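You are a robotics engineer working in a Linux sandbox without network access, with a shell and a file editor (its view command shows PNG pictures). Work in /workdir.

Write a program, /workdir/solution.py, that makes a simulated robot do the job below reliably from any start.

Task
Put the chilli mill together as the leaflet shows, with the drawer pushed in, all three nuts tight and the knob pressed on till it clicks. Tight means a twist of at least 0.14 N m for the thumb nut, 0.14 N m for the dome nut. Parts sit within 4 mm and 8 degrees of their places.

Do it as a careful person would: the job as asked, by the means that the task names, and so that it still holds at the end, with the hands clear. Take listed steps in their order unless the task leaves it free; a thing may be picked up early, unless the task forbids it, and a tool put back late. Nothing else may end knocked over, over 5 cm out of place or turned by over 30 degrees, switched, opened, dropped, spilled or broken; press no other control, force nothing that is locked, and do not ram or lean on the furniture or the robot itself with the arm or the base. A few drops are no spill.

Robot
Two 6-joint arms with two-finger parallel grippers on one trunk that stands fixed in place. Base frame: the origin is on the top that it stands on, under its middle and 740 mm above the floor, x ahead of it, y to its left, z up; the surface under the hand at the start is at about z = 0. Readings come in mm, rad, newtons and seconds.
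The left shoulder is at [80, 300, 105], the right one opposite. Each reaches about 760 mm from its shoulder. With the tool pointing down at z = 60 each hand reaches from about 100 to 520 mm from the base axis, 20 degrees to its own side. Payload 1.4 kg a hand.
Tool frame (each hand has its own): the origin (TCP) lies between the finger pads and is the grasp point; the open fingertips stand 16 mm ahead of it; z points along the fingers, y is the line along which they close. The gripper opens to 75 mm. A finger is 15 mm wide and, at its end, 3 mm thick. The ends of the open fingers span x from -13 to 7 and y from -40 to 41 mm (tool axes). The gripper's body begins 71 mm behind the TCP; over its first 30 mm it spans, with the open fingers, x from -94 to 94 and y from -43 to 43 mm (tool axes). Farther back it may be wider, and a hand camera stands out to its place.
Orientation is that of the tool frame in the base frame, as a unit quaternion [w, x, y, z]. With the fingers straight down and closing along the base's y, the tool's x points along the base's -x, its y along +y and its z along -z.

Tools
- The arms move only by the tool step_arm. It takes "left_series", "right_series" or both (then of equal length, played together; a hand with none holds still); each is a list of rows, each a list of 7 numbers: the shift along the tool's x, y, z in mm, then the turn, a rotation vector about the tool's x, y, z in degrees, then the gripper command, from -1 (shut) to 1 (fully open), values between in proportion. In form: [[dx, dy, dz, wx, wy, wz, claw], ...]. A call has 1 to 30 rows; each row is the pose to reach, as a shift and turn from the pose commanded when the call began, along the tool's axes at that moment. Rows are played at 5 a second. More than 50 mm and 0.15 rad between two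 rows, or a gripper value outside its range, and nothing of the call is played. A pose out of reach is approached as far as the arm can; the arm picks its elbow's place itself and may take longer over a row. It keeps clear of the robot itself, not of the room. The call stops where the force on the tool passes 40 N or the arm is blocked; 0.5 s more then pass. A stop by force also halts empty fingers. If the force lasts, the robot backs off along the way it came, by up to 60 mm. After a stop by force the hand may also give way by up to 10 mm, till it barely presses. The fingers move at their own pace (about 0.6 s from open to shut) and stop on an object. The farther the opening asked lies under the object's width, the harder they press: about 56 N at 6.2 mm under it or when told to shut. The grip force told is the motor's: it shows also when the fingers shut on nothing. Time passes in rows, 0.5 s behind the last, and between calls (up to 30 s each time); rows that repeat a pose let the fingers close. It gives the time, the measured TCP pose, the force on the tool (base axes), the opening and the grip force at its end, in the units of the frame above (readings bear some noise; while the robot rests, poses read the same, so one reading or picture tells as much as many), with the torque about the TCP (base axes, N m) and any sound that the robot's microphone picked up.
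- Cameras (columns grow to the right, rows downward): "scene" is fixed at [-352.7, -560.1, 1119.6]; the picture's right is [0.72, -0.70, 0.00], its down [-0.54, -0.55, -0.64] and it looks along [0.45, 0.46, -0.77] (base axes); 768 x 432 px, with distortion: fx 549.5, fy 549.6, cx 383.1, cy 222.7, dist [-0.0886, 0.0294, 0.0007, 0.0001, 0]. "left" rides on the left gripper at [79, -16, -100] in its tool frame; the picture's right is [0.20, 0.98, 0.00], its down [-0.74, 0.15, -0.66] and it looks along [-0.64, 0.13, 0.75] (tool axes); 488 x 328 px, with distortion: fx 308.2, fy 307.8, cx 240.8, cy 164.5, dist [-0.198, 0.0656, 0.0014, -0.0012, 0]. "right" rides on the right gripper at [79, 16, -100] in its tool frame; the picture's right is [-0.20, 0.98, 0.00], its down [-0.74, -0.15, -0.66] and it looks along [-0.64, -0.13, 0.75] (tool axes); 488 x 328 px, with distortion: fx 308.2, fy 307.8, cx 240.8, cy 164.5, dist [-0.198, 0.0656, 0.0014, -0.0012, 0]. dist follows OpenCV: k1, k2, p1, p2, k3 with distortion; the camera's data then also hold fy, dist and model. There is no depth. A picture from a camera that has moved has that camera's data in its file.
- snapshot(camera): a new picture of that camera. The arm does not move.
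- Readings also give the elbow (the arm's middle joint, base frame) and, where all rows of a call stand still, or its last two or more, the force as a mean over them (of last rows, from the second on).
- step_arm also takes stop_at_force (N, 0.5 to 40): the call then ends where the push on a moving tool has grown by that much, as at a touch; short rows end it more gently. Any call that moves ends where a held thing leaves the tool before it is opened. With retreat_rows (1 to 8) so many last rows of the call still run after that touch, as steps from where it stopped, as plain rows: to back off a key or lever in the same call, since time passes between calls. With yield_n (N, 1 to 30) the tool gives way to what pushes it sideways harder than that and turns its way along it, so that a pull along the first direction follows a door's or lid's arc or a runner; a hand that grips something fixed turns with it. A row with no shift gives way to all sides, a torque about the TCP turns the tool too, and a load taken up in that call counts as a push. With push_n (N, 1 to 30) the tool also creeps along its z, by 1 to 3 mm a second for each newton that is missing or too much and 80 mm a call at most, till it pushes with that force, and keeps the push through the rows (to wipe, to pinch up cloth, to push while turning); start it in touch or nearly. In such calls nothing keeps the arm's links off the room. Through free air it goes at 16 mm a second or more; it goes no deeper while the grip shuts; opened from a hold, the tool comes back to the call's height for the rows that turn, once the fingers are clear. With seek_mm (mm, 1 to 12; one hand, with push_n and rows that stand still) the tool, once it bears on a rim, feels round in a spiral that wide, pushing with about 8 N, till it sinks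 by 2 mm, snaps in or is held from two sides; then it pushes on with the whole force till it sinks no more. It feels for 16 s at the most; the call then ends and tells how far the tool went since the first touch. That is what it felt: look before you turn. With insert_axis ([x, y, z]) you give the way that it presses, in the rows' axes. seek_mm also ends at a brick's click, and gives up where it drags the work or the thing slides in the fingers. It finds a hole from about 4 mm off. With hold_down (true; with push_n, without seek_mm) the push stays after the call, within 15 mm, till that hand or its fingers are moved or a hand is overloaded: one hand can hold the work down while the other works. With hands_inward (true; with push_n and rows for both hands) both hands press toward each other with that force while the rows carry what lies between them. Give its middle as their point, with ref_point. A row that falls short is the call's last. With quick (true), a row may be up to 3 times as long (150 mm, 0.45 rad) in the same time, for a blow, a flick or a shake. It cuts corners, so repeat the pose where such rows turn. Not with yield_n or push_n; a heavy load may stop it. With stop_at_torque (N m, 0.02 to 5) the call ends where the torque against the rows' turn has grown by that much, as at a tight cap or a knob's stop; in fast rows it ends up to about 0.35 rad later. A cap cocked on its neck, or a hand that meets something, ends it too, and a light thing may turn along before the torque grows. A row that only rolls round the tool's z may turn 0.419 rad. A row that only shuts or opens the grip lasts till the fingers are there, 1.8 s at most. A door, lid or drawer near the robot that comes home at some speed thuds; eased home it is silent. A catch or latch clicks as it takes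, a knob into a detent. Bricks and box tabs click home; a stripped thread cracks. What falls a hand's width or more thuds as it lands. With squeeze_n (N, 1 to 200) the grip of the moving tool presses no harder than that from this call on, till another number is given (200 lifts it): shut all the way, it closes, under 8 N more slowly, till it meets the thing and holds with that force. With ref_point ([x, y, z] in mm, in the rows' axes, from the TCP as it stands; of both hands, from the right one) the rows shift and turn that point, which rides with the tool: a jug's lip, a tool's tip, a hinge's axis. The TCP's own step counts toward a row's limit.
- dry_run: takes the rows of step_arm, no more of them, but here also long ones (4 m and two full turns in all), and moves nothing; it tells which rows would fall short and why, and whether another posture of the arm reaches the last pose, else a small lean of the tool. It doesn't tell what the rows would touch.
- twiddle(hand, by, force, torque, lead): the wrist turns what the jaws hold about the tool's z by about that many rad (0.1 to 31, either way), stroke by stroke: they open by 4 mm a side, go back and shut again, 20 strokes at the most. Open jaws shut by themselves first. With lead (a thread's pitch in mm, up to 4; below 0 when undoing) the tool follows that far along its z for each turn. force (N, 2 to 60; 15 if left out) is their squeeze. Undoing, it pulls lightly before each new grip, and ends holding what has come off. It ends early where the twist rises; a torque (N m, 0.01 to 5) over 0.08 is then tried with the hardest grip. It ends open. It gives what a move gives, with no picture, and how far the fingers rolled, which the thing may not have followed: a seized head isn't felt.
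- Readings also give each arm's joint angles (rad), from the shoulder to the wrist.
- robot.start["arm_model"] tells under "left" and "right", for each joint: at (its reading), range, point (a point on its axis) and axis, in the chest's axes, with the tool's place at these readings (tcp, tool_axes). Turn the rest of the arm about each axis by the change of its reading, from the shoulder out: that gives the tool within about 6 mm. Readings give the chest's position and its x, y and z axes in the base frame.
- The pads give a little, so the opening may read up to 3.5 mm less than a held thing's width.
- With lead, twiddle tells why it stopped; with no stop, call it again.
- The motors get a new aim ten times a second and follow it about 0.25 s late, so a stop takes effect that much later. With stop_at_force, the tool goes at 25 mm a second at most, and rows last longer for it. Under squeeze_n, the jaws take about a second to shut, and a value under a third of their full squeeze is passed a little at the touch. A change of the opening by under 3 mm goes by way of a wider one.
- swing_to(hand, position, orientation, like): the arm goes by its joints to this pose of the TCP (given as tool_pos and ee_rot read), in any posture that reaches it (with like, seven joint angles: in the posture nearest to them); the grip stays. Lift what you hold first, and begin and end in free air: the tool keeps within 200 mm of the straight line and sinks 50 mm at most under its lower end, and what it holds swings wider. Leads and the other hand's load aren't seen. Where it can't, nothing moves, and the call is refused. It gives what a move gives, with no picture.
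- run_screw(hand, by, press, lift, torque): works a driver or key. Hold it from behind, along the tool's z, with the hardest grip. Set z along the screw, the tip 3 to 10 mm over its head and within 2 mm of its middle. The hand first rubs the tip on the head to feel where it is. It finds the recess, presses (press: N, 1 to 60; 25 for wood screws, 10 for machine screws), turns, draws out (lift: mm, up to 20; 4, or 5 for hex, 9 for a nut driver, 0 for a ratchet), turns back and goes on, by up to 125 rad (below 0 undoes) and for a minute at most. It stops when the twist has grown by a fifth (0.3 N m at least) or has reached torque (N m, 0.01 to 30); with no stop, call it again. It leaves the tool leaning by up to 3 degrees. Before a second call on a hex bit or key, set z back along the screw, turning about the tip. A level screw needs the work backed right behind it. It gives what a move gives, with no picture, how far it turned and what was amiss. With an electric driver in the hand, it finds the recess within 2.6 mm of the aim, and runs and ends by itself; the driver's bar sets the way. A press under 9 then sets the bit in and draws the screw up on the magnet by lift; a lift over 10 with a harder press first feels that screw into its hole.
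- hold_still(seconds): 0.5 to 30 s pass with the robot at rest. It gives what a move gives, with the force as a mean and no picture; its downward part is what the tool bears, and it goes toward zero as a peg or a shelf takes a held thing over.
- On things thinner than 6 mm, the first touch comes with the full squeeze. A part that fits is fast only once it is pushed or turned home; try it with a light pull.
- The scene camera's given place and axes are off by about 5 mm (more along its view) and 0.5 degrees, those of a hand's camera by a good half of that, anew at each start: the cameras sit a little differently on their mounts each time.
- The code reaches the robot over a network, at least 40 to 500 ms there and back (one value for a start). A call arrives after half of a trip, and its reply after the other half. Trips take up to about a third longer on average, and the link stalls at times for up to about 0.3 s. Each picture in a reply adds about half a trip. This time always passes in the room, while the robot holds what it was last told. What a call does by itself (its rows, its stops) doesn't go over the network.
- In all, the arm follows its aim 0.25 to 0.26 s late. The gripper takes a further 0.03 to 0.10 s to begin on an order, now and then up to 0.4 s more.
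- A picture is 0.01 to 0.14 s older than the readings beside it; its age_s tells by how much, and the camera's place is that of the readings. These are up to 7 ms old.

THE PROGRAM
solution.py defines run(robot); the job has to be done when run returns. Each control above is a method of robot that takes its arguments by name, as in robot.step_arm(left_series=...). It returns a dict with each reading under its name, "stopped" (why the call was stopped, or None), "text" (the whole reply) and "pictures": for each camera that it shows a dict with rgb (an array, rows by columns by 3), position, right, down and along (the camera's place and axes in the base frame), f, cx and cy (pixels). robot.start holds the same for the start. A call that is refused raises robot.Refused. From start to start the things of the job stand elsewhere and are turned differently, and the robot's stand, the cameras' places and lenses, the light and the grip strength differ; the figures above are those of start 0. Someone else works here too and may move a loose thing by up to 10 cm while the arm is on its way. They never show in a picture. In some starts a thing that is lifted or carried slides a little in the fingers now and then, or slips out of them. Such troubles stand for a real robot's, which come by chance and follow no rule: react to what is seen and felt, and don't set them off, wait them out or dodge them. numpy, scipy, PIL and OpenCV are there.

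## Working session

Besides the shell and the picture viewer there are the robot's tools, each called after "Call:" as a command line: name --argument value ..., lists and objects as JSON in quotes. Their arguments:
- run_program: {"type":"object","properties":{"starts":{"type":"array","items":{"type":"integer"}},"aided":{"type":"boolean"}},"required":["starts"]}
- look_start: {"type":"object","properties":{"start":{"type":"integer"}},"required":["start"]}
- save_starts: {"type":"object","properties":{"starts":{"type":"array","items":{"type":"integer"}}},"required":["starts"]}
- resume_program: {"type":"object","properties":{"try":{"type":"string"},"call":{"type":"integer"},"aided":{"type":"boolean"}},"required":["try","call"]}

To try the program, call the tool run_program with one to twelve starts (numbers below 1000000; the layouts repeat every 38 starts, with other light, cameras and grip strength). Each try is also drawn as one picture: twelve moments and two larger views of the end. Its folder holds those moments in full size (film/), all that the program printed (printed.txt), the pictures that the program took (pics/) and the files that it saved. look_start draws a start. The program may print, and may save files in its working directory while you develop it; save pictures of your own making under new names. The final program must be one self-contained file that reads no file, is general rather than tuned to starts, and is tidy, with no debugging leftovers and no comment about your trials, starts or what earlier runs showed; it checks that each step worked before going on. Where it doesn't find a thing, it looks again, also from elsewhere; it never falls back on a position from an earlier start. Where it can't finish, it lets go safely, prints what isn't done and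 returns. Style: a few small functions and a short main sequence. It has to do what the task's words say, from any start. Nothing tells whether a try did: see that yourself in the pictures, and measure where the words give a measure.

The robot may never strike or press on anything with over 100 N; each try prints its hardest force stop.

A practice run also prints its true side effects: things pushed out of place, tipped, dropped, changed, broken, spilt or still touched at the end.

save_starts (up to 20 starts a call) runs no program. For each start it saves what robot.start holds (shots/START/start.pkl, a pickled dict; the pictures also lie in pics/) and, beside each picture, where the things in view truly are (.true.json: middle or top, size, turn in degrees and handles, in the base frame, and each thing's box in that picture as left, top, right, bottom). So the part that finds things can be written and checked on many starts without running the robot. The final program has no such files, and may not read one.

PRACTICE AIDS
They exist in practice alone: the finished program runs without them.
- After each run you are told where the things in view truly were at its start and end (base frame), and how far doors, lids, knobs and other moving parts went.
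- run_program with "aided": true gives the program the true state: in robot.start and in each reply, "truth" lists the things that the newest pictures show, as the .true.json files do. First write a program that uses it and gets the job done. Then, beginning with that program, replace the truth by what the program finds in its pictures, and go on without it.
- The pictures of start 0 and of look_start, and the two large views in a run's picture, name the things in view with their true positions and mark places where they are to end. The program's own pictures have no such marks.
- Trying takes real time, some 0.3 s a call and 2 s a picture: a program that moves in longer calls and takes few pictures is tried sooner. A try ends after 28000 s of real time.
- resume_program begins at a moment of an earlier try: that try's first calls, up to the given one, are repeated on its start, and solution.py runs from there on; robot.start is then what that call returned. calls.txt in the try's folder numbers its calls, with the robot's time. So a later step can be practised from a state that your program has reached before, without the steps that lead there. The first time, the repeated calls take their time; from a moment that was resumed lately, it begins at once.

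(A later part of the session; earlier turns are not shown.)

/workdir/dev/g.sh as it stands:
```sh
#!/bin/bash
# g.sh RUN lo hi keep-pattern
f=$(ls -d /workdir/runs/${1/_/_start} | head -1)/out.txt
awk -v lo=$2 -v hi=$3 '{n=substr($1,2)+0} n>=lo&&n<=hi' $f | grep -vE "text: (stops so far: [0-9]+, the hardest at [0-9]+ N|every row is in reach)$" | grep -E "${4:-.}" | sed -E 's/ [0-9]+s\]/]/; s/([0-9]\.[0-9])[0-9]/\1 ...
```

```bash
cd /workdir/dev; echo 169; ./g.sh 025_169 735 1005 'TROUBLE|STEP|plan|approach|let go|text|close_look|LIKEL|load|press|CONF|fit knob' 200 | sed 's/spindle\[[^]]*\] y-*[0-9]* t[0-9]*//' | tail -75; echo 186; ./g.sh 025_186 140 200 'TROUBLE|STEP|plan|approach|let go|text|close_look|LIKEL|load|fit burr' 200 | head -40
```

```text
169
[884] fit knob s65 l268 [0.2 0 -0.4 0.3 -0.5 0.3] at [313.5 -165.9 207.4] lean 0.7 yaw 59.3
[884] load knob [-0.1 -79.5 197.4 0.5 -0.4 59.9]  knob[316 -167 224] y176 t1
[887] fit knob s61 l268 [0 -0.0 -0.0 0.1 -0.2 0.2] at [322.1 -163.7 198.8] lean 3.8 yaw 59.9
[887] load knob [8.3 -77.2 188.8 -0.9 -3.8 60.5]  knob[324 -166 216] y176 t3
[889] fit knob s64 l272 [0.0 0.0 -0.1 -0.5 -0.0 -0.5] at [314.3 -167.2 208.2] lean 0.3 yaw 60.2
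[889] load knob [0.6 -80.7 198.2 -0.1 -0.2 60.8]  knob[317 -169 225] y176 t2
[893] fit knob s65 l268 [-0 -0 0.0 0.1 0.0 0.2] at [313.2 -166.1 205.5] lean 0.2 yaw 59.3
[893] load knob [-0.5 -79.6 195.5 -0.1 0.0 59.9]  knob[316 -167 222] y176 t2
[896] fit knob s61 l275 [0.0 0.0 -0.0 0.2 0.0 0.2] at [315.4 -164.0 184.7] lean 0.1 yaw 59.7
[896] load knob [1.7 -77.5 174.6 0.0 -0.1 60.3]  knob[318 -166 202] y176 t2
[897] press 6 [-0.5, 0.6, -1.6]
[898] fit knob s62 l272 [0.0 -0.0 -0.0 0.2 -0.0 0.3] at [311.9 -165.5 181.8] lean 1.3 yaw 59.3
[898] load knob [-1.7 -79.0 171.8 0.4 1.2 59.9]  knob[315 -167 199] y176 t3
[899] press 12 [-0.6, 0.3, -0.1]
[900] fit knob s60 l273 [-0.0 -0.0 0.0 -0.5 0.0 -0.4] at [310.6 -164.2 179.9] lean 2.1 yaw 60.3
[900] load knob [-3.1 -77.7 169.8 1 1.9 60.9]  knob[314 -166 197] y176 t3
[901] press 18 [0.3, -0.1, 0.6]
[902] fit knob s61 l265 [-0.0 -0.0 0.0 0.2 -0.0 0.3] at [309.8 -162.7 178.3] lean 3.0 yaw 60.0
[902] load knob [-3.8 -76.2 168.2 1.7 2.5 60.6]  knob[313 -165 196] y177 t3
[905] fit knob s63 l265 [-0.0 -0 0.0 0.1 -0 0.1] at [313.1 -162.3 182.8] lean 2.7 yaw 60.1
[905] load knob [-0.6 -75.9 172.7 1.6 2.2 60.7]  knob[316 -164 200] y177 t3
[912] fit knob s62 l265 [0.0 -0 0 0.1 -0.0 0.1] at [312.7 -164.4 182.6] lean 2.8 yaw 59.9
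[912] load knob [-1.0 -77.9 172.6 1.6 2.4 60.5]  knob[316 -166 200] y177 t3
[914] fit knob s63 l265 [-0.0 0 -0 -0.5 0.0 -0.6] at [313.1 -164.1 180.7] lean 2.8 yaw 60.6
[914] load knob [-0.6 -77.6 170.7 1.5 2.5 61.2]  knob[316 -166 198] y177 t3
[916] let go [314.2 -169.1 247.6]
[917] fit knob s7 l295 [3.6 -2.0 1.6 1.1 2.0 -0.1] at [316.7 -166.2 182.4] lean 2.4 yaw 59.9
[917] fit knob s18 l251 [-9.5 11.6 1.8 2.5 0.8 0.3] at [303.9 -152.2 182.6] lean 2.7 yaw 60.3
[917] close_look [314 -165 198]
[920] fit knob s16 l223 [3.0 -4.4 4.3 0.6 3.4 0.0] at [315.7 -168.8 185.0] lean 3.5 yaw 60.0
[920] fit knob s26 l203 [-1.1 -13.5 -0.7 0.5 -0.1 -1.1] at [312.6 -177.9 179.9] lean 0.6 yaw 58.8
[920] TROUBLE the knob is not on its seat
[920] STEP inspect
[920] close_look [315 -86 174]
[922] STEP 10 knob
[922] close_look [288 -161 198]
[924] fit knob s7 l236 [-1.9 0.5 -2.0 -0.6 -2.3 0.1] at [286.5 -160.5 177.9] lean 2.5 yaw 60.1
[924] fit knob s7 l236 [-1.9 0.5 -2.0 -0.6 -2.3 0.1] at [286.5 -160.5 177.9] lean 2.5 yaw 60.1
[924] fit knob s20 l234 [1.0 1.8 1.9 0.1 0.1 0.9] at [288.7 -159.0 202.2] lean 0.2 yaw 60.9
[924] close_look [314 -165 99]
[958] close_look [318 -299 19]
[960] close_look [327 -287 23]
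[962] close_look [327 -287 23]
[964] LIKELIEST knob [327 -287 23] lean 82 -> knob [327 -287 24] lean 79 0.6 | TRUE ([330.0, -290.0, 24.0], 79)
[964] plan ['knob'] -> right 4.7 tilt 68 az 169
[966] text: right hand would fall short: row 3, 4, 5, 6, 7, 8 (row 3: joint 4 at its end (1 is at the shoulder); short by 76.0 mm and 4.65 rad; another posture of the arm reaches the last pose)
[967] text: right hand would fall short: row 3, 4, 5, 6, 7, 8 (row 3: joint 4 at its end (1 is at the shoulder); short by 82.0 mm and 4.7 rad; another posture of the arm reaches the last pose)
[968] text: right hand would fall short: row 3, 4, 5, 6, 7, 8 (row 3: joint 4 at its end (1 is at the shoulder); short by 86.0 mm and 4.72 rad; another posture of the arm reaches the last pose)
[971] fit knob s56 l253 [-0.1 -0.8 -0.2 -0.0 0 0.0] at [325.7 -304.5 20.1] lean 79.4 yaw 85.1
[971] approach ['knob'] -> True
[975] fit knob s57 l330 [-0.1 -0.6 0.1 0.0 0.2 -0.6] at [325.4 -305.2 20.2] lean 79.3 yaw 84.6
[978] fit knob s58 l326 [-0.2 0.0 -0.6 0.0 0.3 -0.1] at [325.1 -305.1 19.6] lean 79.3 yaw 84.8
[981] fit knob s61 l324 [0.1 -0.0 -1.8 0.2 2.0 0.3] at [323.9 -305.4 46.9] lean 77.2 yaw 84.4
[981] load knob [11.8 -218.8 36.8 -56.2 62.0 70.8]  knob[329 -292 51] y-171 t77
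[984] fit knob s65 l322 [0.2 0.0 -0.2 -0.8 -0.5 0.4] at [287.4 -167.0 226.3] lean 1.5 yaw -11.5
[984] load knob [-26.2 -80.8 216.2 -1.0 0.9 -10.8]  knob[290 -170 243] y128 t1
[986] fit knob s66 l322 [0.0 0.0 -0.0 -0.8 -0.0 0.3] at [288.4 -162.8 208.5] lean 0.7 yaw -12.0
[986] load knob [-25.2 -76.6 198.5 0.6 0.2 -11.3]  knob[291 -166 225] y129 t1
[989] fit knob s66 l322 [0.0 0.0 -0.0 -0.6 -0.0 0.2] at [288.6 -161.6 205.2] lean 0.2 yaw -11.4
[989] load knob [-25.1 -75.4 195.1 -0.1 0.1 -10.7]  knob[291 -165 222] y130 t1
[992] fit knob s63 l321 [0.1 0.0 -0.3 -0.0 -0.7 -0] at [288.1 -160.5 185.0] lean 0.7 yaw -10.6
[992] load knob [-25.6 -74.3 175.0 0.2 0.6 -9.9]  knob[291 -164 201] y131 t1
[993] text: heard: snap
[993] press 6 [-1.4, -0.2, 0.1]
[994] fit knob s67 l318 [-0.0 0.0 0.3 -0.1 0.7 -0.1] at [288.2 -160.5 182.1] lean 0.5 yaw -10.9
[994] load knob [-25.5 -74.3 172.1 0.1 0.4 -10.2]  knob[291 -164 198] y131 t0
[996] fit knob s66 l317 [-0.0 -0.0 -0.0 -0.5 -1.6 0.3] at [311.9 -165.3 180.8] lean 3.0 yaw -15.9
[996] load knob [-1.7 -78.8 170.7 1.6 2.5 -15.2]  knob[315 -169 197] y126 t2
[1000] fit knob s66 l317 [0.0 0.0 -0.0 -0.2 -0.0 0.0] at [313.3 -165.2 180.8] lean 3.1 yaw -16.4
[1000] load knob [-0.3 -78.8 170.8 1.7 2.5 -15.7]  knob[316 -170 197] y126 t3
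[1002] let go [268.0 -155.1 212.5]
[1003] fit knob s67 l271 [-1.1 -2.0 -1.1 2.2 1.4 -0.8] at [312.1 -165.9 179.5] lean 2.7 yaw -17.9
[1003] CONFIRMED knob  ring[315 -90 91] y-180 t0 hopper[316 -90 119] y90 t0 lid[317 -91 153] y-60 t0 ring[317 -91 169] y-173 t0 crank[316 -130 187] y-92 t2 nut[315 -24 102]
[1003] STEP make_room
[1005] STEP make_room
186
[142] fit burr ring s53 l506 [0.0 -0.1 -1.2 0.5 -0.0 -0.1] at [203.3 358.5 7.8] lean 0.5 yaw 47.1
[145] fit burr ring s53 l437 [0.1 -0.2 -0.3 -0.1 -1.0 0.1] at [203.3 357.4 35.8] lean 1.0 yaw 46.9
[145] load burr ring [-111.4 240.9 25.8 -0.8 -0.6 47] spindle[315 110 137] y-154 t0 ring[203 352 46] y47 t0 ring[431 183 16] y167 t0
[148] fit burr ring s60 l440 [-1.1 0.9 2.2 0.1 1.4 -0.2] at [311.0 118.9 219.5] lean 0.5 yaw -180.0
[148] load burr ring [-3.5 2.6 209.5 0.5 -0.5 -179.9] spindle[315 110 137] y-154 t0 ring[312 112 233] y-180 t1 ring[431 183 16] y167 t0
[152] fit burr ring s58 l439 [-0.2 0.0 0.2 0.0 0.2 0.0] at [314.8 118.8 202.7] lean 0.3 yaw -179.5
[152] load burr ring [0.3 2.5 192.8 -0.0 0.4 -179.3] spindle[315 110 137] y-154 t0 ring[316 112 217] y-179 t1 ring[431 183 16] y167 t0
[155] fit burr ring s58 l439 [0 0.0 -0.0 0.0 0.1 -0] at [314.2 116.2 206.1] lean 0.2 yaw 180.0
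[155] load burr ring [-0.2 0.0 196.2 0.3 -0.0 -179.9] spindle[315 110 137] y-154 t0 ring[316 110 220] y-180 t1 ring[431 183 16] y167 t0
[157] fit burr ring s67 l369 [0.1 -0.0 -0.0 -0.0 -0.5 0.0] at [314.9 115.9 94.7] lean 1.0 yaw 179.9
[157] load burr ring [0.4 -0.3 84.8 -1.1 0.9 -179.9] spindle[315 110 137] y-154 t0 ring[317 109 109] y-180 t1 ring[431 183 16] y167 t0
[160] fit burr ring s66 l363 [0.0 -0.0 0.0 -0.0 -0.4 -0.0] at [316.4 113.5 85.7] lean 1.1 yaw -179.9
[160] load burr ring [1.9 -2.7 75.8 1.3 -1.0 -179.7] spindle[316 110 137] y-153 t0 ring[318 107 99] y-180 t1 ring[431 183 16] y167 t0
[162] let go [317.0 149.3 134.8]
[163] fit burr ring s64 l401 [1.8 -4.3 0.6 1.1 2.5 0.3] at [315.9 112.1 82.8] lean 2.9 yaw -179.7
[163] close_look [316 112 91]
[166] fit burr ring s59 l389 [3.5 -2.2 7.0 0.2 -0.5 0.4] at [318.1 114.0 89.2] lean 0.5 yaw -179.7
[166] TROUBLE the burr ring is not on its seat
[166] STEP inspect
[166] close_look [315 116 137]
[168] STEP 2 burr ring
[168] plan ['burr ring'] -> left 3.7 tilt 45 az -0
[175] fit burr ring s62 l390 [1.8 -0.2 -0.0 -0.7 -0.4 -1.6] at [320.0 113.6 89.2] lean 1.1 yaw 178.7
[175] approach ['burr ring'] -> True
[178] fit burr ring s64 l470 [-2.6 -0.3 1.0 0.3 0.0 1.6] at [317.4 113.4 90.2] lean 0.9 yaw -179.6
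[181] fit burr ring s60 l510 [0.3 -0.0 -0.4 -0.4 0.2 0.1] at [317.6 114.4 208.9] lean 0.6 yaw 178.6
[181] load burr ring [3.0 -1.7 199.0 -0.7 -0.4 178.6] spindle[315 110 137] y-152 t0 ring[317 108 218] y179 t1 ring[431 183 16] y167 t0
[183] fit burr ring s61 l508 [-0.0 0.0 -0.0 -0.2 -0.1 0] at [314.2 116.1 222.3] lean 0.1 yaw -180.0
[183] load burr ring [-0.2 -0.0 212.4 -0.1 -0.0 -179.9] spindle[315 110 137] y-152 t0 ring[314 109 232] y180 t1 ring[431 183 16] y167 t0
[185] fit burr ring s65 l507 [-0.1 0.1 0.1 -0.5 -0.0 -0.1] at [313.7 116.7 203.4] lean 0.3 yaw -179.6
[185] load burr ring [-0.7 0.5 193.5 0.0 0.5 -179.5] spindle[315 110 137] y-152 t0 ring[313 110 212] y180 t1 ring[431 183 16] y167 t0
[192] fit burr ring s64 l446 [-0.5 0.0 0.4 0 1.1 0.0] at [314.2 114.8 94.6] lean 1.2 yaw 179.2
[192] load burr ring [-0.2 -1.4 84.7 1.8 0.4 179.2] spindle[315 109 137] y-152 t0 ring[315 108 103] y179 t1 ring[431 183 16] y167 t0
[196] fit burr ring s63 l448 [-0.0 0.0 0.0 -0.2 0.0 -0.1] at [315.0 117.1 92.5] lean 0.1 yaw -179.8
[196] load burr ring [0.5 0.9 82.6 -0.1 0.1 -179.6] spindle[315 109 137] y-152 t0 ring[315 110 101] y180 t0 ring[431 183 16] y167 t0
[199] fit burr ring s55 l323 [0.2 -0.1 -0.3 0.5 -0.0 0.3] at [314.2 116 82.6] lean 0.3 yaw 179.4
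[199] load burr ring [-0.2 -0.2 72.6 -0.5 0.1 179.4] spindle[315 110 137] y-152 t0 ring[315 109 91] y180 t0 ring[431 183 16] y167 t0
```

```bash
cd /workdir/dev; ls; wc -l src/*; cat build.py; cat ed.py
```

```text
__pycache__
again.py
build.py
bundle.py
cal.py
cal0.py
cams.pkl
case.py
cases.py
cl.py
cl2.py
crop.py
dm.py
e1.py
e2.py
e3.py
ed.py
eng.py
exp.py
fk.py
free.txt
g.sh
gfit.py
gfit2.py
gfit3.py
guardmap.py
harness.py
kin.py
lint.py
mill.py
mont.py
nf.py
o.sh
o1.py
o1s.py
ov.py
p.py
parts.py
r1.py
r2.py
r3.py
r4.py
rec.py
replay.py
sl.py
src
src_015
src_019
src_020
src_021
src_022
src_023
src_024
src_025
sv.py
sweeps.py
t1.py
t2.py
t3.py
tab.py
tr.py
truth.py
ts.py
vv.py
why.py
z.py
zc.py
zz.py
    71 src/10_geometry.py
   207 src/20_shapes.py
   183 src/30_vision.py
   391 src/40_arm.py
   252 src/50_plan.py
    94 src/60_find.py
   298 src/65_search.py
   203 src/70_handle.py
   384 src/80_fit.py
    60 src/90_main.py
  2143 total
import glob
open('/workdir/dev/mill.py','w').write(''.join(open(f).read() for f in sorted(glob.glob('/workdir/dev/src/*.py'))).rstrip()+'\n')
def sub(f,a,b,n=1):
    p='/workdir/dev/src/'+f.replace('.py','')+'.py'; s=open(p).read(); assert a in s,(f,a); open(p,'w').write(s.replace(a,b))
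def func(f,name,new):
    """replace a top-level function or a method"""
    import re
    p='/workdir/dev/src/'+f.replace('.py','')+'.py'; s=open(p).read(); m=re.search(r'^( *)def %s\('%name,s,re.M); ind=m.group(1)
    e=re.compile(r'^( {0,%d}\S)'%len(ind),re.M).search(s,s.index('\n',m.start())+1); end=e.start() if e else len(s)
    old=s[m.start():end]; tail=old[len(old.rstrip('\n')):]
    open(p,'w').write(s[:m.start()]+(new.strip('\n')+tail if new else '')+s[end:])
```

```bash
cd /workdir/dev; cat src/10_geometry.py src/20_shapes.py
```

```text
"""Puts the chilli mill together as its leaflet shows.

Lengths are in mm and poses are 4 x 4 matrices. A twist is a shift followed by a rotation vector
in degrees, like a row of step_arm. Things are located by fitting their edges to the pictures.
"""
import re
from contextlib import suppress
from dataclasses import dataclass, field
from functools import cache, cached_property
from itertools import product

import cv2
import numpy as np
from numpy.linalg import inv, norm
from scipy.ndimage import maximum_filter, minimum_filter
from scipy.spatial.transform import Rotation


class Trouble(Exception):
    """A step did not work."""


# ---------------------------------------------------------------- geometry

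def unit(v):
    return v / np.maximum(norm(v, axis=-1, keepdims=True), 1e-9)


def frame(axes, origin):
    pose = np.zeros(np.shape(axes)[:-2] + (4, 4))
    pose[..., :3, :3], pose[..., :3, 3], pose[..., 3, 3] = axes, origin, 1
    return pose


def twist(x):
    x = np.asarray(x, float)
    axes = Rotation.from_rotvec(x.reshape(-1, 6)[:, 3:], degrees=True).as_matrix()
    return frame(axes.reshape(x.shape[:-1] + (3, 3)), x[..., :3])


def untwist(pose):
    turn = Rotation.from_matrix(pose[..., :3, :3].reshape(-1, 3, 3)).as_rotvec(degrees=True)
    return np.concatenate([pose[..., :3, 3], turn.reshape(pose.shape[:-2] + (3,))], -1)


def move(x=0, y=0, z=0, roll=0, pitch=0, yaw=0):
    """The pose of a twist; arrays give an array of poses."""
    return twist(np.stack(np.broadcast_arrays(x, y, z, roll, pitch, yaw), -1))


def apply(pose, points):
    return points @ np.swapaxes(pose[..., :3, :3], -1, -2) + pose[..., None, :3, 3]


def spread(*sigmas):
    return np.diag(np.square(sigmas, dtype=float))


def lean(pose):
    """Degrees between a pose's z and the vertical."""
    return np.degrees(np.arccos(np.clip(pose[..., 2, 2], -1, 1)))


def heading(pose):
    return np.degrees(np.arctan2(pose[..., 1, 0] - pose[..., 0, 1], pose[..., 0, 0] + pose[..., 1, 1]))


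def wrap(angle, period=360):
    return (angle + period / 2) % period - period / 2


# ---------------------------------------------------------------- shapes

def lathe(*profile, at=(0, 0, 0), sides=32):
    """A solid of revolution from (radius, height) pairs; six sides give a hexagon by its flats."""
    angle = np.arange(sides) * 2 * np.pi / sides
    grow = 1 / np.cos(np.pi / sides) ** (1 if sides == 6 else 0.6)
    ring = grow * np.c_[np.cos(angle), np.sin(angle), 0 * angle]
    return np.array([r * ring + (0, 0, z) for r, z in profile]) + at


def tube(inner, outer, z0, z1, **options):
    return lathe((inner, z0), (outer, z0), (outer, z1), (inner, z1), (inner, z0), **options)


def loft(*rectangles):
    """A solid through rectangles given as (x0, x1, y0, y1, z)."""
    return np.array([[(x0, y0, z), (x1, y0, z), (x1, y1, z), (x0, y1, z)]
                     for x0, x1, y0, y1, z in rectangles], float)


def box(x0, x1, y0, y1, z0, z1):
    middle = ((x0 + x1) / 2,) * 2 + ((y0 + y1) / 2,) * 2
    return loft((*middle, z0), (x0, x1, y0, y1, z0), (x0, x1, y0, y1, z1), (*middle, z1))


def mouth(radius, z, **options):
    """The rim of a hole in a flat top."""
    return lathe((radius + 1, z + 0.02), (radius, z + 0.02), (radius, z - 0.5), **options)


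def along_x(solid):
    return solid[..., [2, 0, 1]]


def hidden(points, faces):
    """Which points lie behind one of the faces, seen from the origin."""
    normal = np.cross(faces[:, 2] - faces[:, 0], faces[:, 3] - faces[:, 1])
    depth = (normal * faces[:, 0]).sum(1)
    front = depth < -1e-6
    faces, normal, depth = faces[front], normal[front], depth[front]
    ray = unit(points)
    behind = (points - 0.7 * ray) @ normal.T < depth
    for k in range(4):
        behind &= ray @ np.cross(faces[:, k], faces[:, k - 1]).T >= -1e-9
    return behind.any(1)


class Shape:
    """Solids as faces that hide, edge pieces that show and rounded blocks to keep clear of."""

    def __init__(self, *solids, step=1.5):
        faces, edges = [], []
        for rings in solids:
            onward = np.roll(rings, -1, 1)
            quads = np.stack([rings[:-1], onward[:-1], onward[1:], rings[1:]], 2)
            normal = unit(np.cross(quads[:, :, 2] - quads[:, :, 0], quads[:, :, 3] - quads[:, :, 1]))
            faces.append(quads.reshape(-1, 4, 3))
            edges.append(np.stack([rings[:-1], rings[1:], normal, np.roll(normal, 1, 1)], 2).reshape(-1, 4, 3))
            n = len(normal) - (not np.allclose(rings[0], rings[-1]))
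            edges.append(np.stack([rings[1:], onward[1:], normal, np.roll(normal, -1, 0)], 2)[:n].reshape(-1, 4, 3))
        self.faces = np.concatenate(faces)
        start, end, left, right = np.concatenate(edges).transpose(1, 0, 2)
        bend = (left * right).sum(1)
        count = np.ceil(norm(end - start, axis=1) / step - 1e-3).astype(int) * (bend < 0.9999)
        edge = np.repeat(np.arange(len(count)), count)
        self.pieces = (end - start)[edge] / count[edge, None]
        rank = np.arange(len(edge)) - (np.cumsum(count) - count)[edge]
        self.points = start[edge] + (rank[:, None] + 0.5) * self.pieces
        self.normals, self.sharp = np.stack([left[edge], right[edge]]), bend[edge] < 0.8
        low, high = (np.array([end(s, axis=(0, 1)) for s in solids]) for end in (np.min, np.max))
        round_ = np.array([s.shape[1] > 4 and np.ptp(s[0, :, 2]) == np.ptp(s[1, :, 2]) == 0 for s in solids])
        self.blocks = (low + high) / 2, (high - low) / 2, round_ * (high - low)[:, 1] / 2
        self.middle = (low.min(0) + high.max(0)) / 2
        self.radius = norm(self.points - self.middle, axis=1).max()

    def outline(self, eye):
        """Indices of the edge pieces that show from eye."""
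        facing = (self.normals * unit(eye - self.points)).sum(2)
        rim = (facing[0] > 0) != (facing[1] > 0)
        index = np.flatnonzero(rim | self.sharp & (facing > 0.05).all(0))
        return index[~hidden(self.points[index] - eye, self.faces - eye)]

    def distance(self, points):
        """Signed distance of points from the blocks."""
        nearest = np.inf
        for middle, half, corner in zip(*self.blocks):
            x, y, z = (abs(points[..., k] - middle[k]) - half[k] for k in range(3))
            flat = corner_distance(x + corner, y + corner) - corner
            nearest = np.minimum(nearest, corner_distance(flat, z))
        return nearest


def corner_distance(a, b):
    return np.sqrt(np.maximum(a, 0) ** 2 + np.maximum(b, 0) ** 2) + np.minimum(np.maximum(a, b), 0)


def case_shape():
    plate = loft((-54, 54, -79, 79, 72.15), (-55.4, 55.4, -80.9, 80.9, 72.15), (-55.4, 55.4, -80.9, 80.9, 79.8),
                 (-18.9, 18.9, -18.9, 18.9, 79.8), (-18.9, 18.9, -18.9, 18.9, 72.15), (0, 0, 0, 0, 72.15))
    body = along_x(loft((-29.5, 29.5, 21.3, 60.6, 35), (-29.5, 29.5, 21.3, 60.6, -54.8),
                        (-79.5, 79.5, 21.29, 72.14, -54.8), (-79.5, 79.5, 21.29, 72.14, 54.8), (0, 0, 50, 50, 54.8)))
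    plinth = loft(*[(d - 76.1, 65.2 - d, d - 91, 91 - d, z) for d, z in
                    [(9, 0), (3, 0), (0.9, 0.9), (0, 3), (0, 4.5), (0.9, 6.3), (3, 7), (20, 7)]])
    studs = [lathe((3.9, 79.81), (2.7, 79.81), (2.7, 96.7), (1.9, 98), (0, 98), at=(0, y, 0), sides=16) for y in (66, -66)]
    return Shape(plate, body, box(-73.2, 54.8, -79.5, 79.5, 7, 21.3), plinth, *studs, mouth(14.8, 72.15), step=3)


def drawer_solids():
    tray = loft((0, 0, 0, 0, 0), (-25.2, 65, -27.9, 27.9, 0), (-25.2, 65, -27.9, 27.9, 35.4),
                (-25.19, 61.5, -24.3, 24.3, 35.4), (-25.19, 61.5, -24.3, 24.3, 3.8), (0, 0, 0, 0, 3.8))
    pull = along_x(lathe((0, -54), (7, -54), (8.9, -51.9), (8.9, -42.9), (4.8, -42.9), (4.8, -32.4), sides=20))
    return tray, box(-32.4, -25.2, -32.7, 32.7, 0, 41.4), pull + (0, 0, 22.9)


def finger_shape(side):
    return Shape(loft(*[(x0, x1, *sorted((side * y0, side * y1)), z) for x0, x1, y0, y1, z in [
        (0, 0, 9, 9, -62), (-71.9, 6.6, 3.7, 27.7, -62), (-28.7, 6.7, 0.57, 7.2, -13),
        (-5.2, 6.5, -0.3, 2.6, 13.6), (0, 0, 1, 1, 13.6)]]))


CASE = case_shape()
BOARD = Shape(loft(*[(-159.4, 159.4, -379.5, 379.5, z) for z in (1, 8.6)], (0, 0, 0, 0, 8.6)), step=8)
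BOARD_TOP, CASE_TOP, CRANK_HEIGHT = 10, 79.8, 164.3
BOARD_UNDER_CASE = move(19.5, 0, -BOARD_TOP)
FINGERS = {side: finger_shape(side) for side in (1, -1)}
PALM = Shape(box(-94, 12, -50, 50, -82, -58), step=50)
HAND = Shape(box(-94, 12, -65, 65, -105, -58), box(-72, 7, -50, 50, -58, -13), box(-29, 7, -42, 42, -13, 14),
             box(-90, 0, -45, 45, -260, -105), box(0, 108, -40, 40, -135, -82), step=50)
LINK = Shape(box(-40, 300, -45, 45, -45, 45), step=50)
WRIST = Shape(box(35, 110, -35, 35, 0, 110), step=50)
ARM_FOOT = Shape(box(-38, 38, -102, 102, 0, 22), box(-45, 45, -45, 45, 0, 75), lathe((0, 0), (50, 0), (50, 140), (0, 140)), step=50)
MAST_FOOT = Shape(lathe((0, 0), (52, 0), (52, 35), (0, 35)), lathe((0, 35), (36, 35), (36, 120), (0, 120)), step=50)
MAST = Shape(lathe((0, 0), (34, 0), (34, 600), (0, 600)), step=50)
DRAWER_LANE = Shape(box(-200, -50, -48, 48, 12, 60), step=50)
UNSEEN = Shape(box(-160, 160, -380, 380, 0, 140), step=50)
CLUTTER = Shape(lathe((0, 0), (22, 0), (22, 34), (0, 34), sides=8), step=50)
LEAFLET_ROOM = Shape(box(0, 120, -310, 310, 0, 290), step=50)
WALL = Shape(box(-500, 420, 612, 700, 0, 900), step=500)
DISH = Shape(loft((-61, 61, -98.5, 98.5, 0), (-62.5, 62.5, -100, 100, 12), (-58, 58, -95.5, 95.5, 12.1),
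                  (-56, 56, -93.5, 93.5, 3), (0, 0, 0, 0, 3)), step=6)
DISH_FOOD = Shape(box(-44, 44, -84, 84, 0, 34), step=50)
LEAFLET_BY_BOARD, DISH_BY_BOARD = move(186, pitch=22), move(-65, -510)


# Colours as View.tints gives them, and how far they vary.
STEEL = (0.02, -0.02, -0.45), (0.125, 0.185, 0.8)
IRON = (0, 0.05, -1.35), (0.12, 0.19, 0.74)
BRASS = (0.27, -1.0, -0.6), (0.2, 0.43, 1.0)
RED = (0.98, -0.04, -1.45), (0.41, 0.19, 0.75)
OAK = (0.27, -0.39, -0.85), (0.2, 0.28, 0.69)
WALNUT = (0.3, -0.24, -0.88), (0.21, 0.24, 0.69)


@dataclass(frozen=True, eq=False)
class Kind:
    """A kind of part. Its frame is upright as fitted, with z through the place where it is gripped."""
    name: str
    shape: Shape
    colour: tuple
    symmetry: int           # yaws that look alike
    width: float            # between the fingers
    heights: tuple          # of the finger pads
    tipping: float          # the lean from which it still falls back upright
    grip_step: int = 10     # degrees between the directions it can be gripped from
    reversible: bool = False


DRAWER = Kind('drawer', Shape(*drawer_solids(), step=2.5), OAK, 1, 56, (22, 28), 50, 180)
PULL = Kind('drawer pull', Shape(*(s + (66, 0, 0) for s in drawer_solids())), BRASS, 1, 0, (21,), 0)
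SPINDLE = Kind('spindle', Shape(
    lathe((0, 0), (13.7, 0), (13.7, 6.8), (6.2, 22.4), (0, 22.4)), lathe((5.9, 22.4), (5.9, 99.1), (5.3, 99.6), (0, 99.6)),
    lathe((3.9, 99.6), (3.9, 109.4), (0, 109.4), sides=6),
    lathe((2.9, 109.4), (2.9, 120.4), (2, 121.9), (0, 121.9), sides=16)), STEEL, 6, 12, (54, 64), 10)
RING = Kind('burr ring', Shape(box(-17.8, 17.8, -17.8, 17.8, 0, 17.3), mouth(14.7, 17.3), mouth(14.7, 0) * (1, -1, -1)),
            STEEL, 4, 36, (14, 16), 55, 90, reversible=True)
HOPPER = Kind('hopper', Shape(
    lathe((0, 0), (29.3, 0), (29.3, 58.1), (26.8, 58.1), (25.6, 25), (0, 25)), box(-8.8, 8.8, -61, 61, 0, 4.69),
    *[tube(3.4, 11, 0, 4.7, at=(0, y, 0), sides=20) for y in (66, -66)], step=2), RED, 2, 58.5, (42, 48), 40)
NUT = Kind('thumb nut', Shape(lathe((3.2, 0), (8.2, 0), (8.2, 5.1)), tube(3.2, 12.35, 5.1, 15)), BRASS, 36, 24.7, (10, 12, 6), 38)
LID = Kind('lid', Shape(tube(6.5, 25, 0, 5.5), tube(6.5, 29.6, 5.5, 8.1), tube(6.5, 11.85, 8.1, 20.9)), IRON, 36, 23.7, (17, 19), 70)
SPACER = Kind('spacer ring', Shape(tube(7.3, 16.8, 0, 11)), BRASS, 36, 33.6, (7.5, 9), 65, reversible=True)
CRANK = Kind('crank', Shape(
    lathe((0, 0), (10.8, 0), (10.8, 11.7), (0, 11.7)), mouth(4.25, 11.7, sides=6), box(-6.75, 6.75, -85.7, -5, 0.3, 5.4),
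    lathe((4.9, 5.41), (3.9, 5.41), (3.9, 25.1), (2.9, 25.9), (0, 25.9), at=(0, -78.1, 0), sides=16)), STEEL, 1, 21.6, (8, 9.5), 45)
DOME = Kind('dome nut', Shape(lathe((3.2, 4), (3.2, 0), (12.4, 0), (12.4, 13.3), (9.9, 17.1), (4.95, 20), (0, 20.2))), STEEL, 36, 24.8, (8, 10), 50)
KNOB = Kind('knob', Shape(lathe((4.2, 4), (4.2, 0), (9.8, 0), (11.5, 11.4), (14.1, 21.5), (13.9, 28.7), (10.5, 34.1), (0, 35.1))),
            WALNUT, 36, 28, (23, 26), 20)
CRANK_PIN = Kind('crank pin', Shape(lathe((0, 0), (3.9, 0), (3.9, 20), (0, 20))), STEEL, 36, 7.8, (11.3, 13.3), 0)
PARTS = (DRAWER, SPINDLE, RING, HOPPER, NUT, NUT, LID, SPACER, CRANK, DOME, KNOB)


@dataclass(eq=False)
class Thing:
    shape: Shape
    pose: np.ndarray
    kind: Kind = None
    failed: list = field(default_factory=list)      # (carry, penalty, degrees it extends to) that did not work
    vetted: bool = False                            # its pose agrees with pictures from two sides

    @property
    def middle(self):
        return apply(self.pose, self.shape.middle)[0]

    def distance(self, points):
        return self.shape.distance((points - self.pose[:3, 3]) @ self.pose[:3, :3])
```

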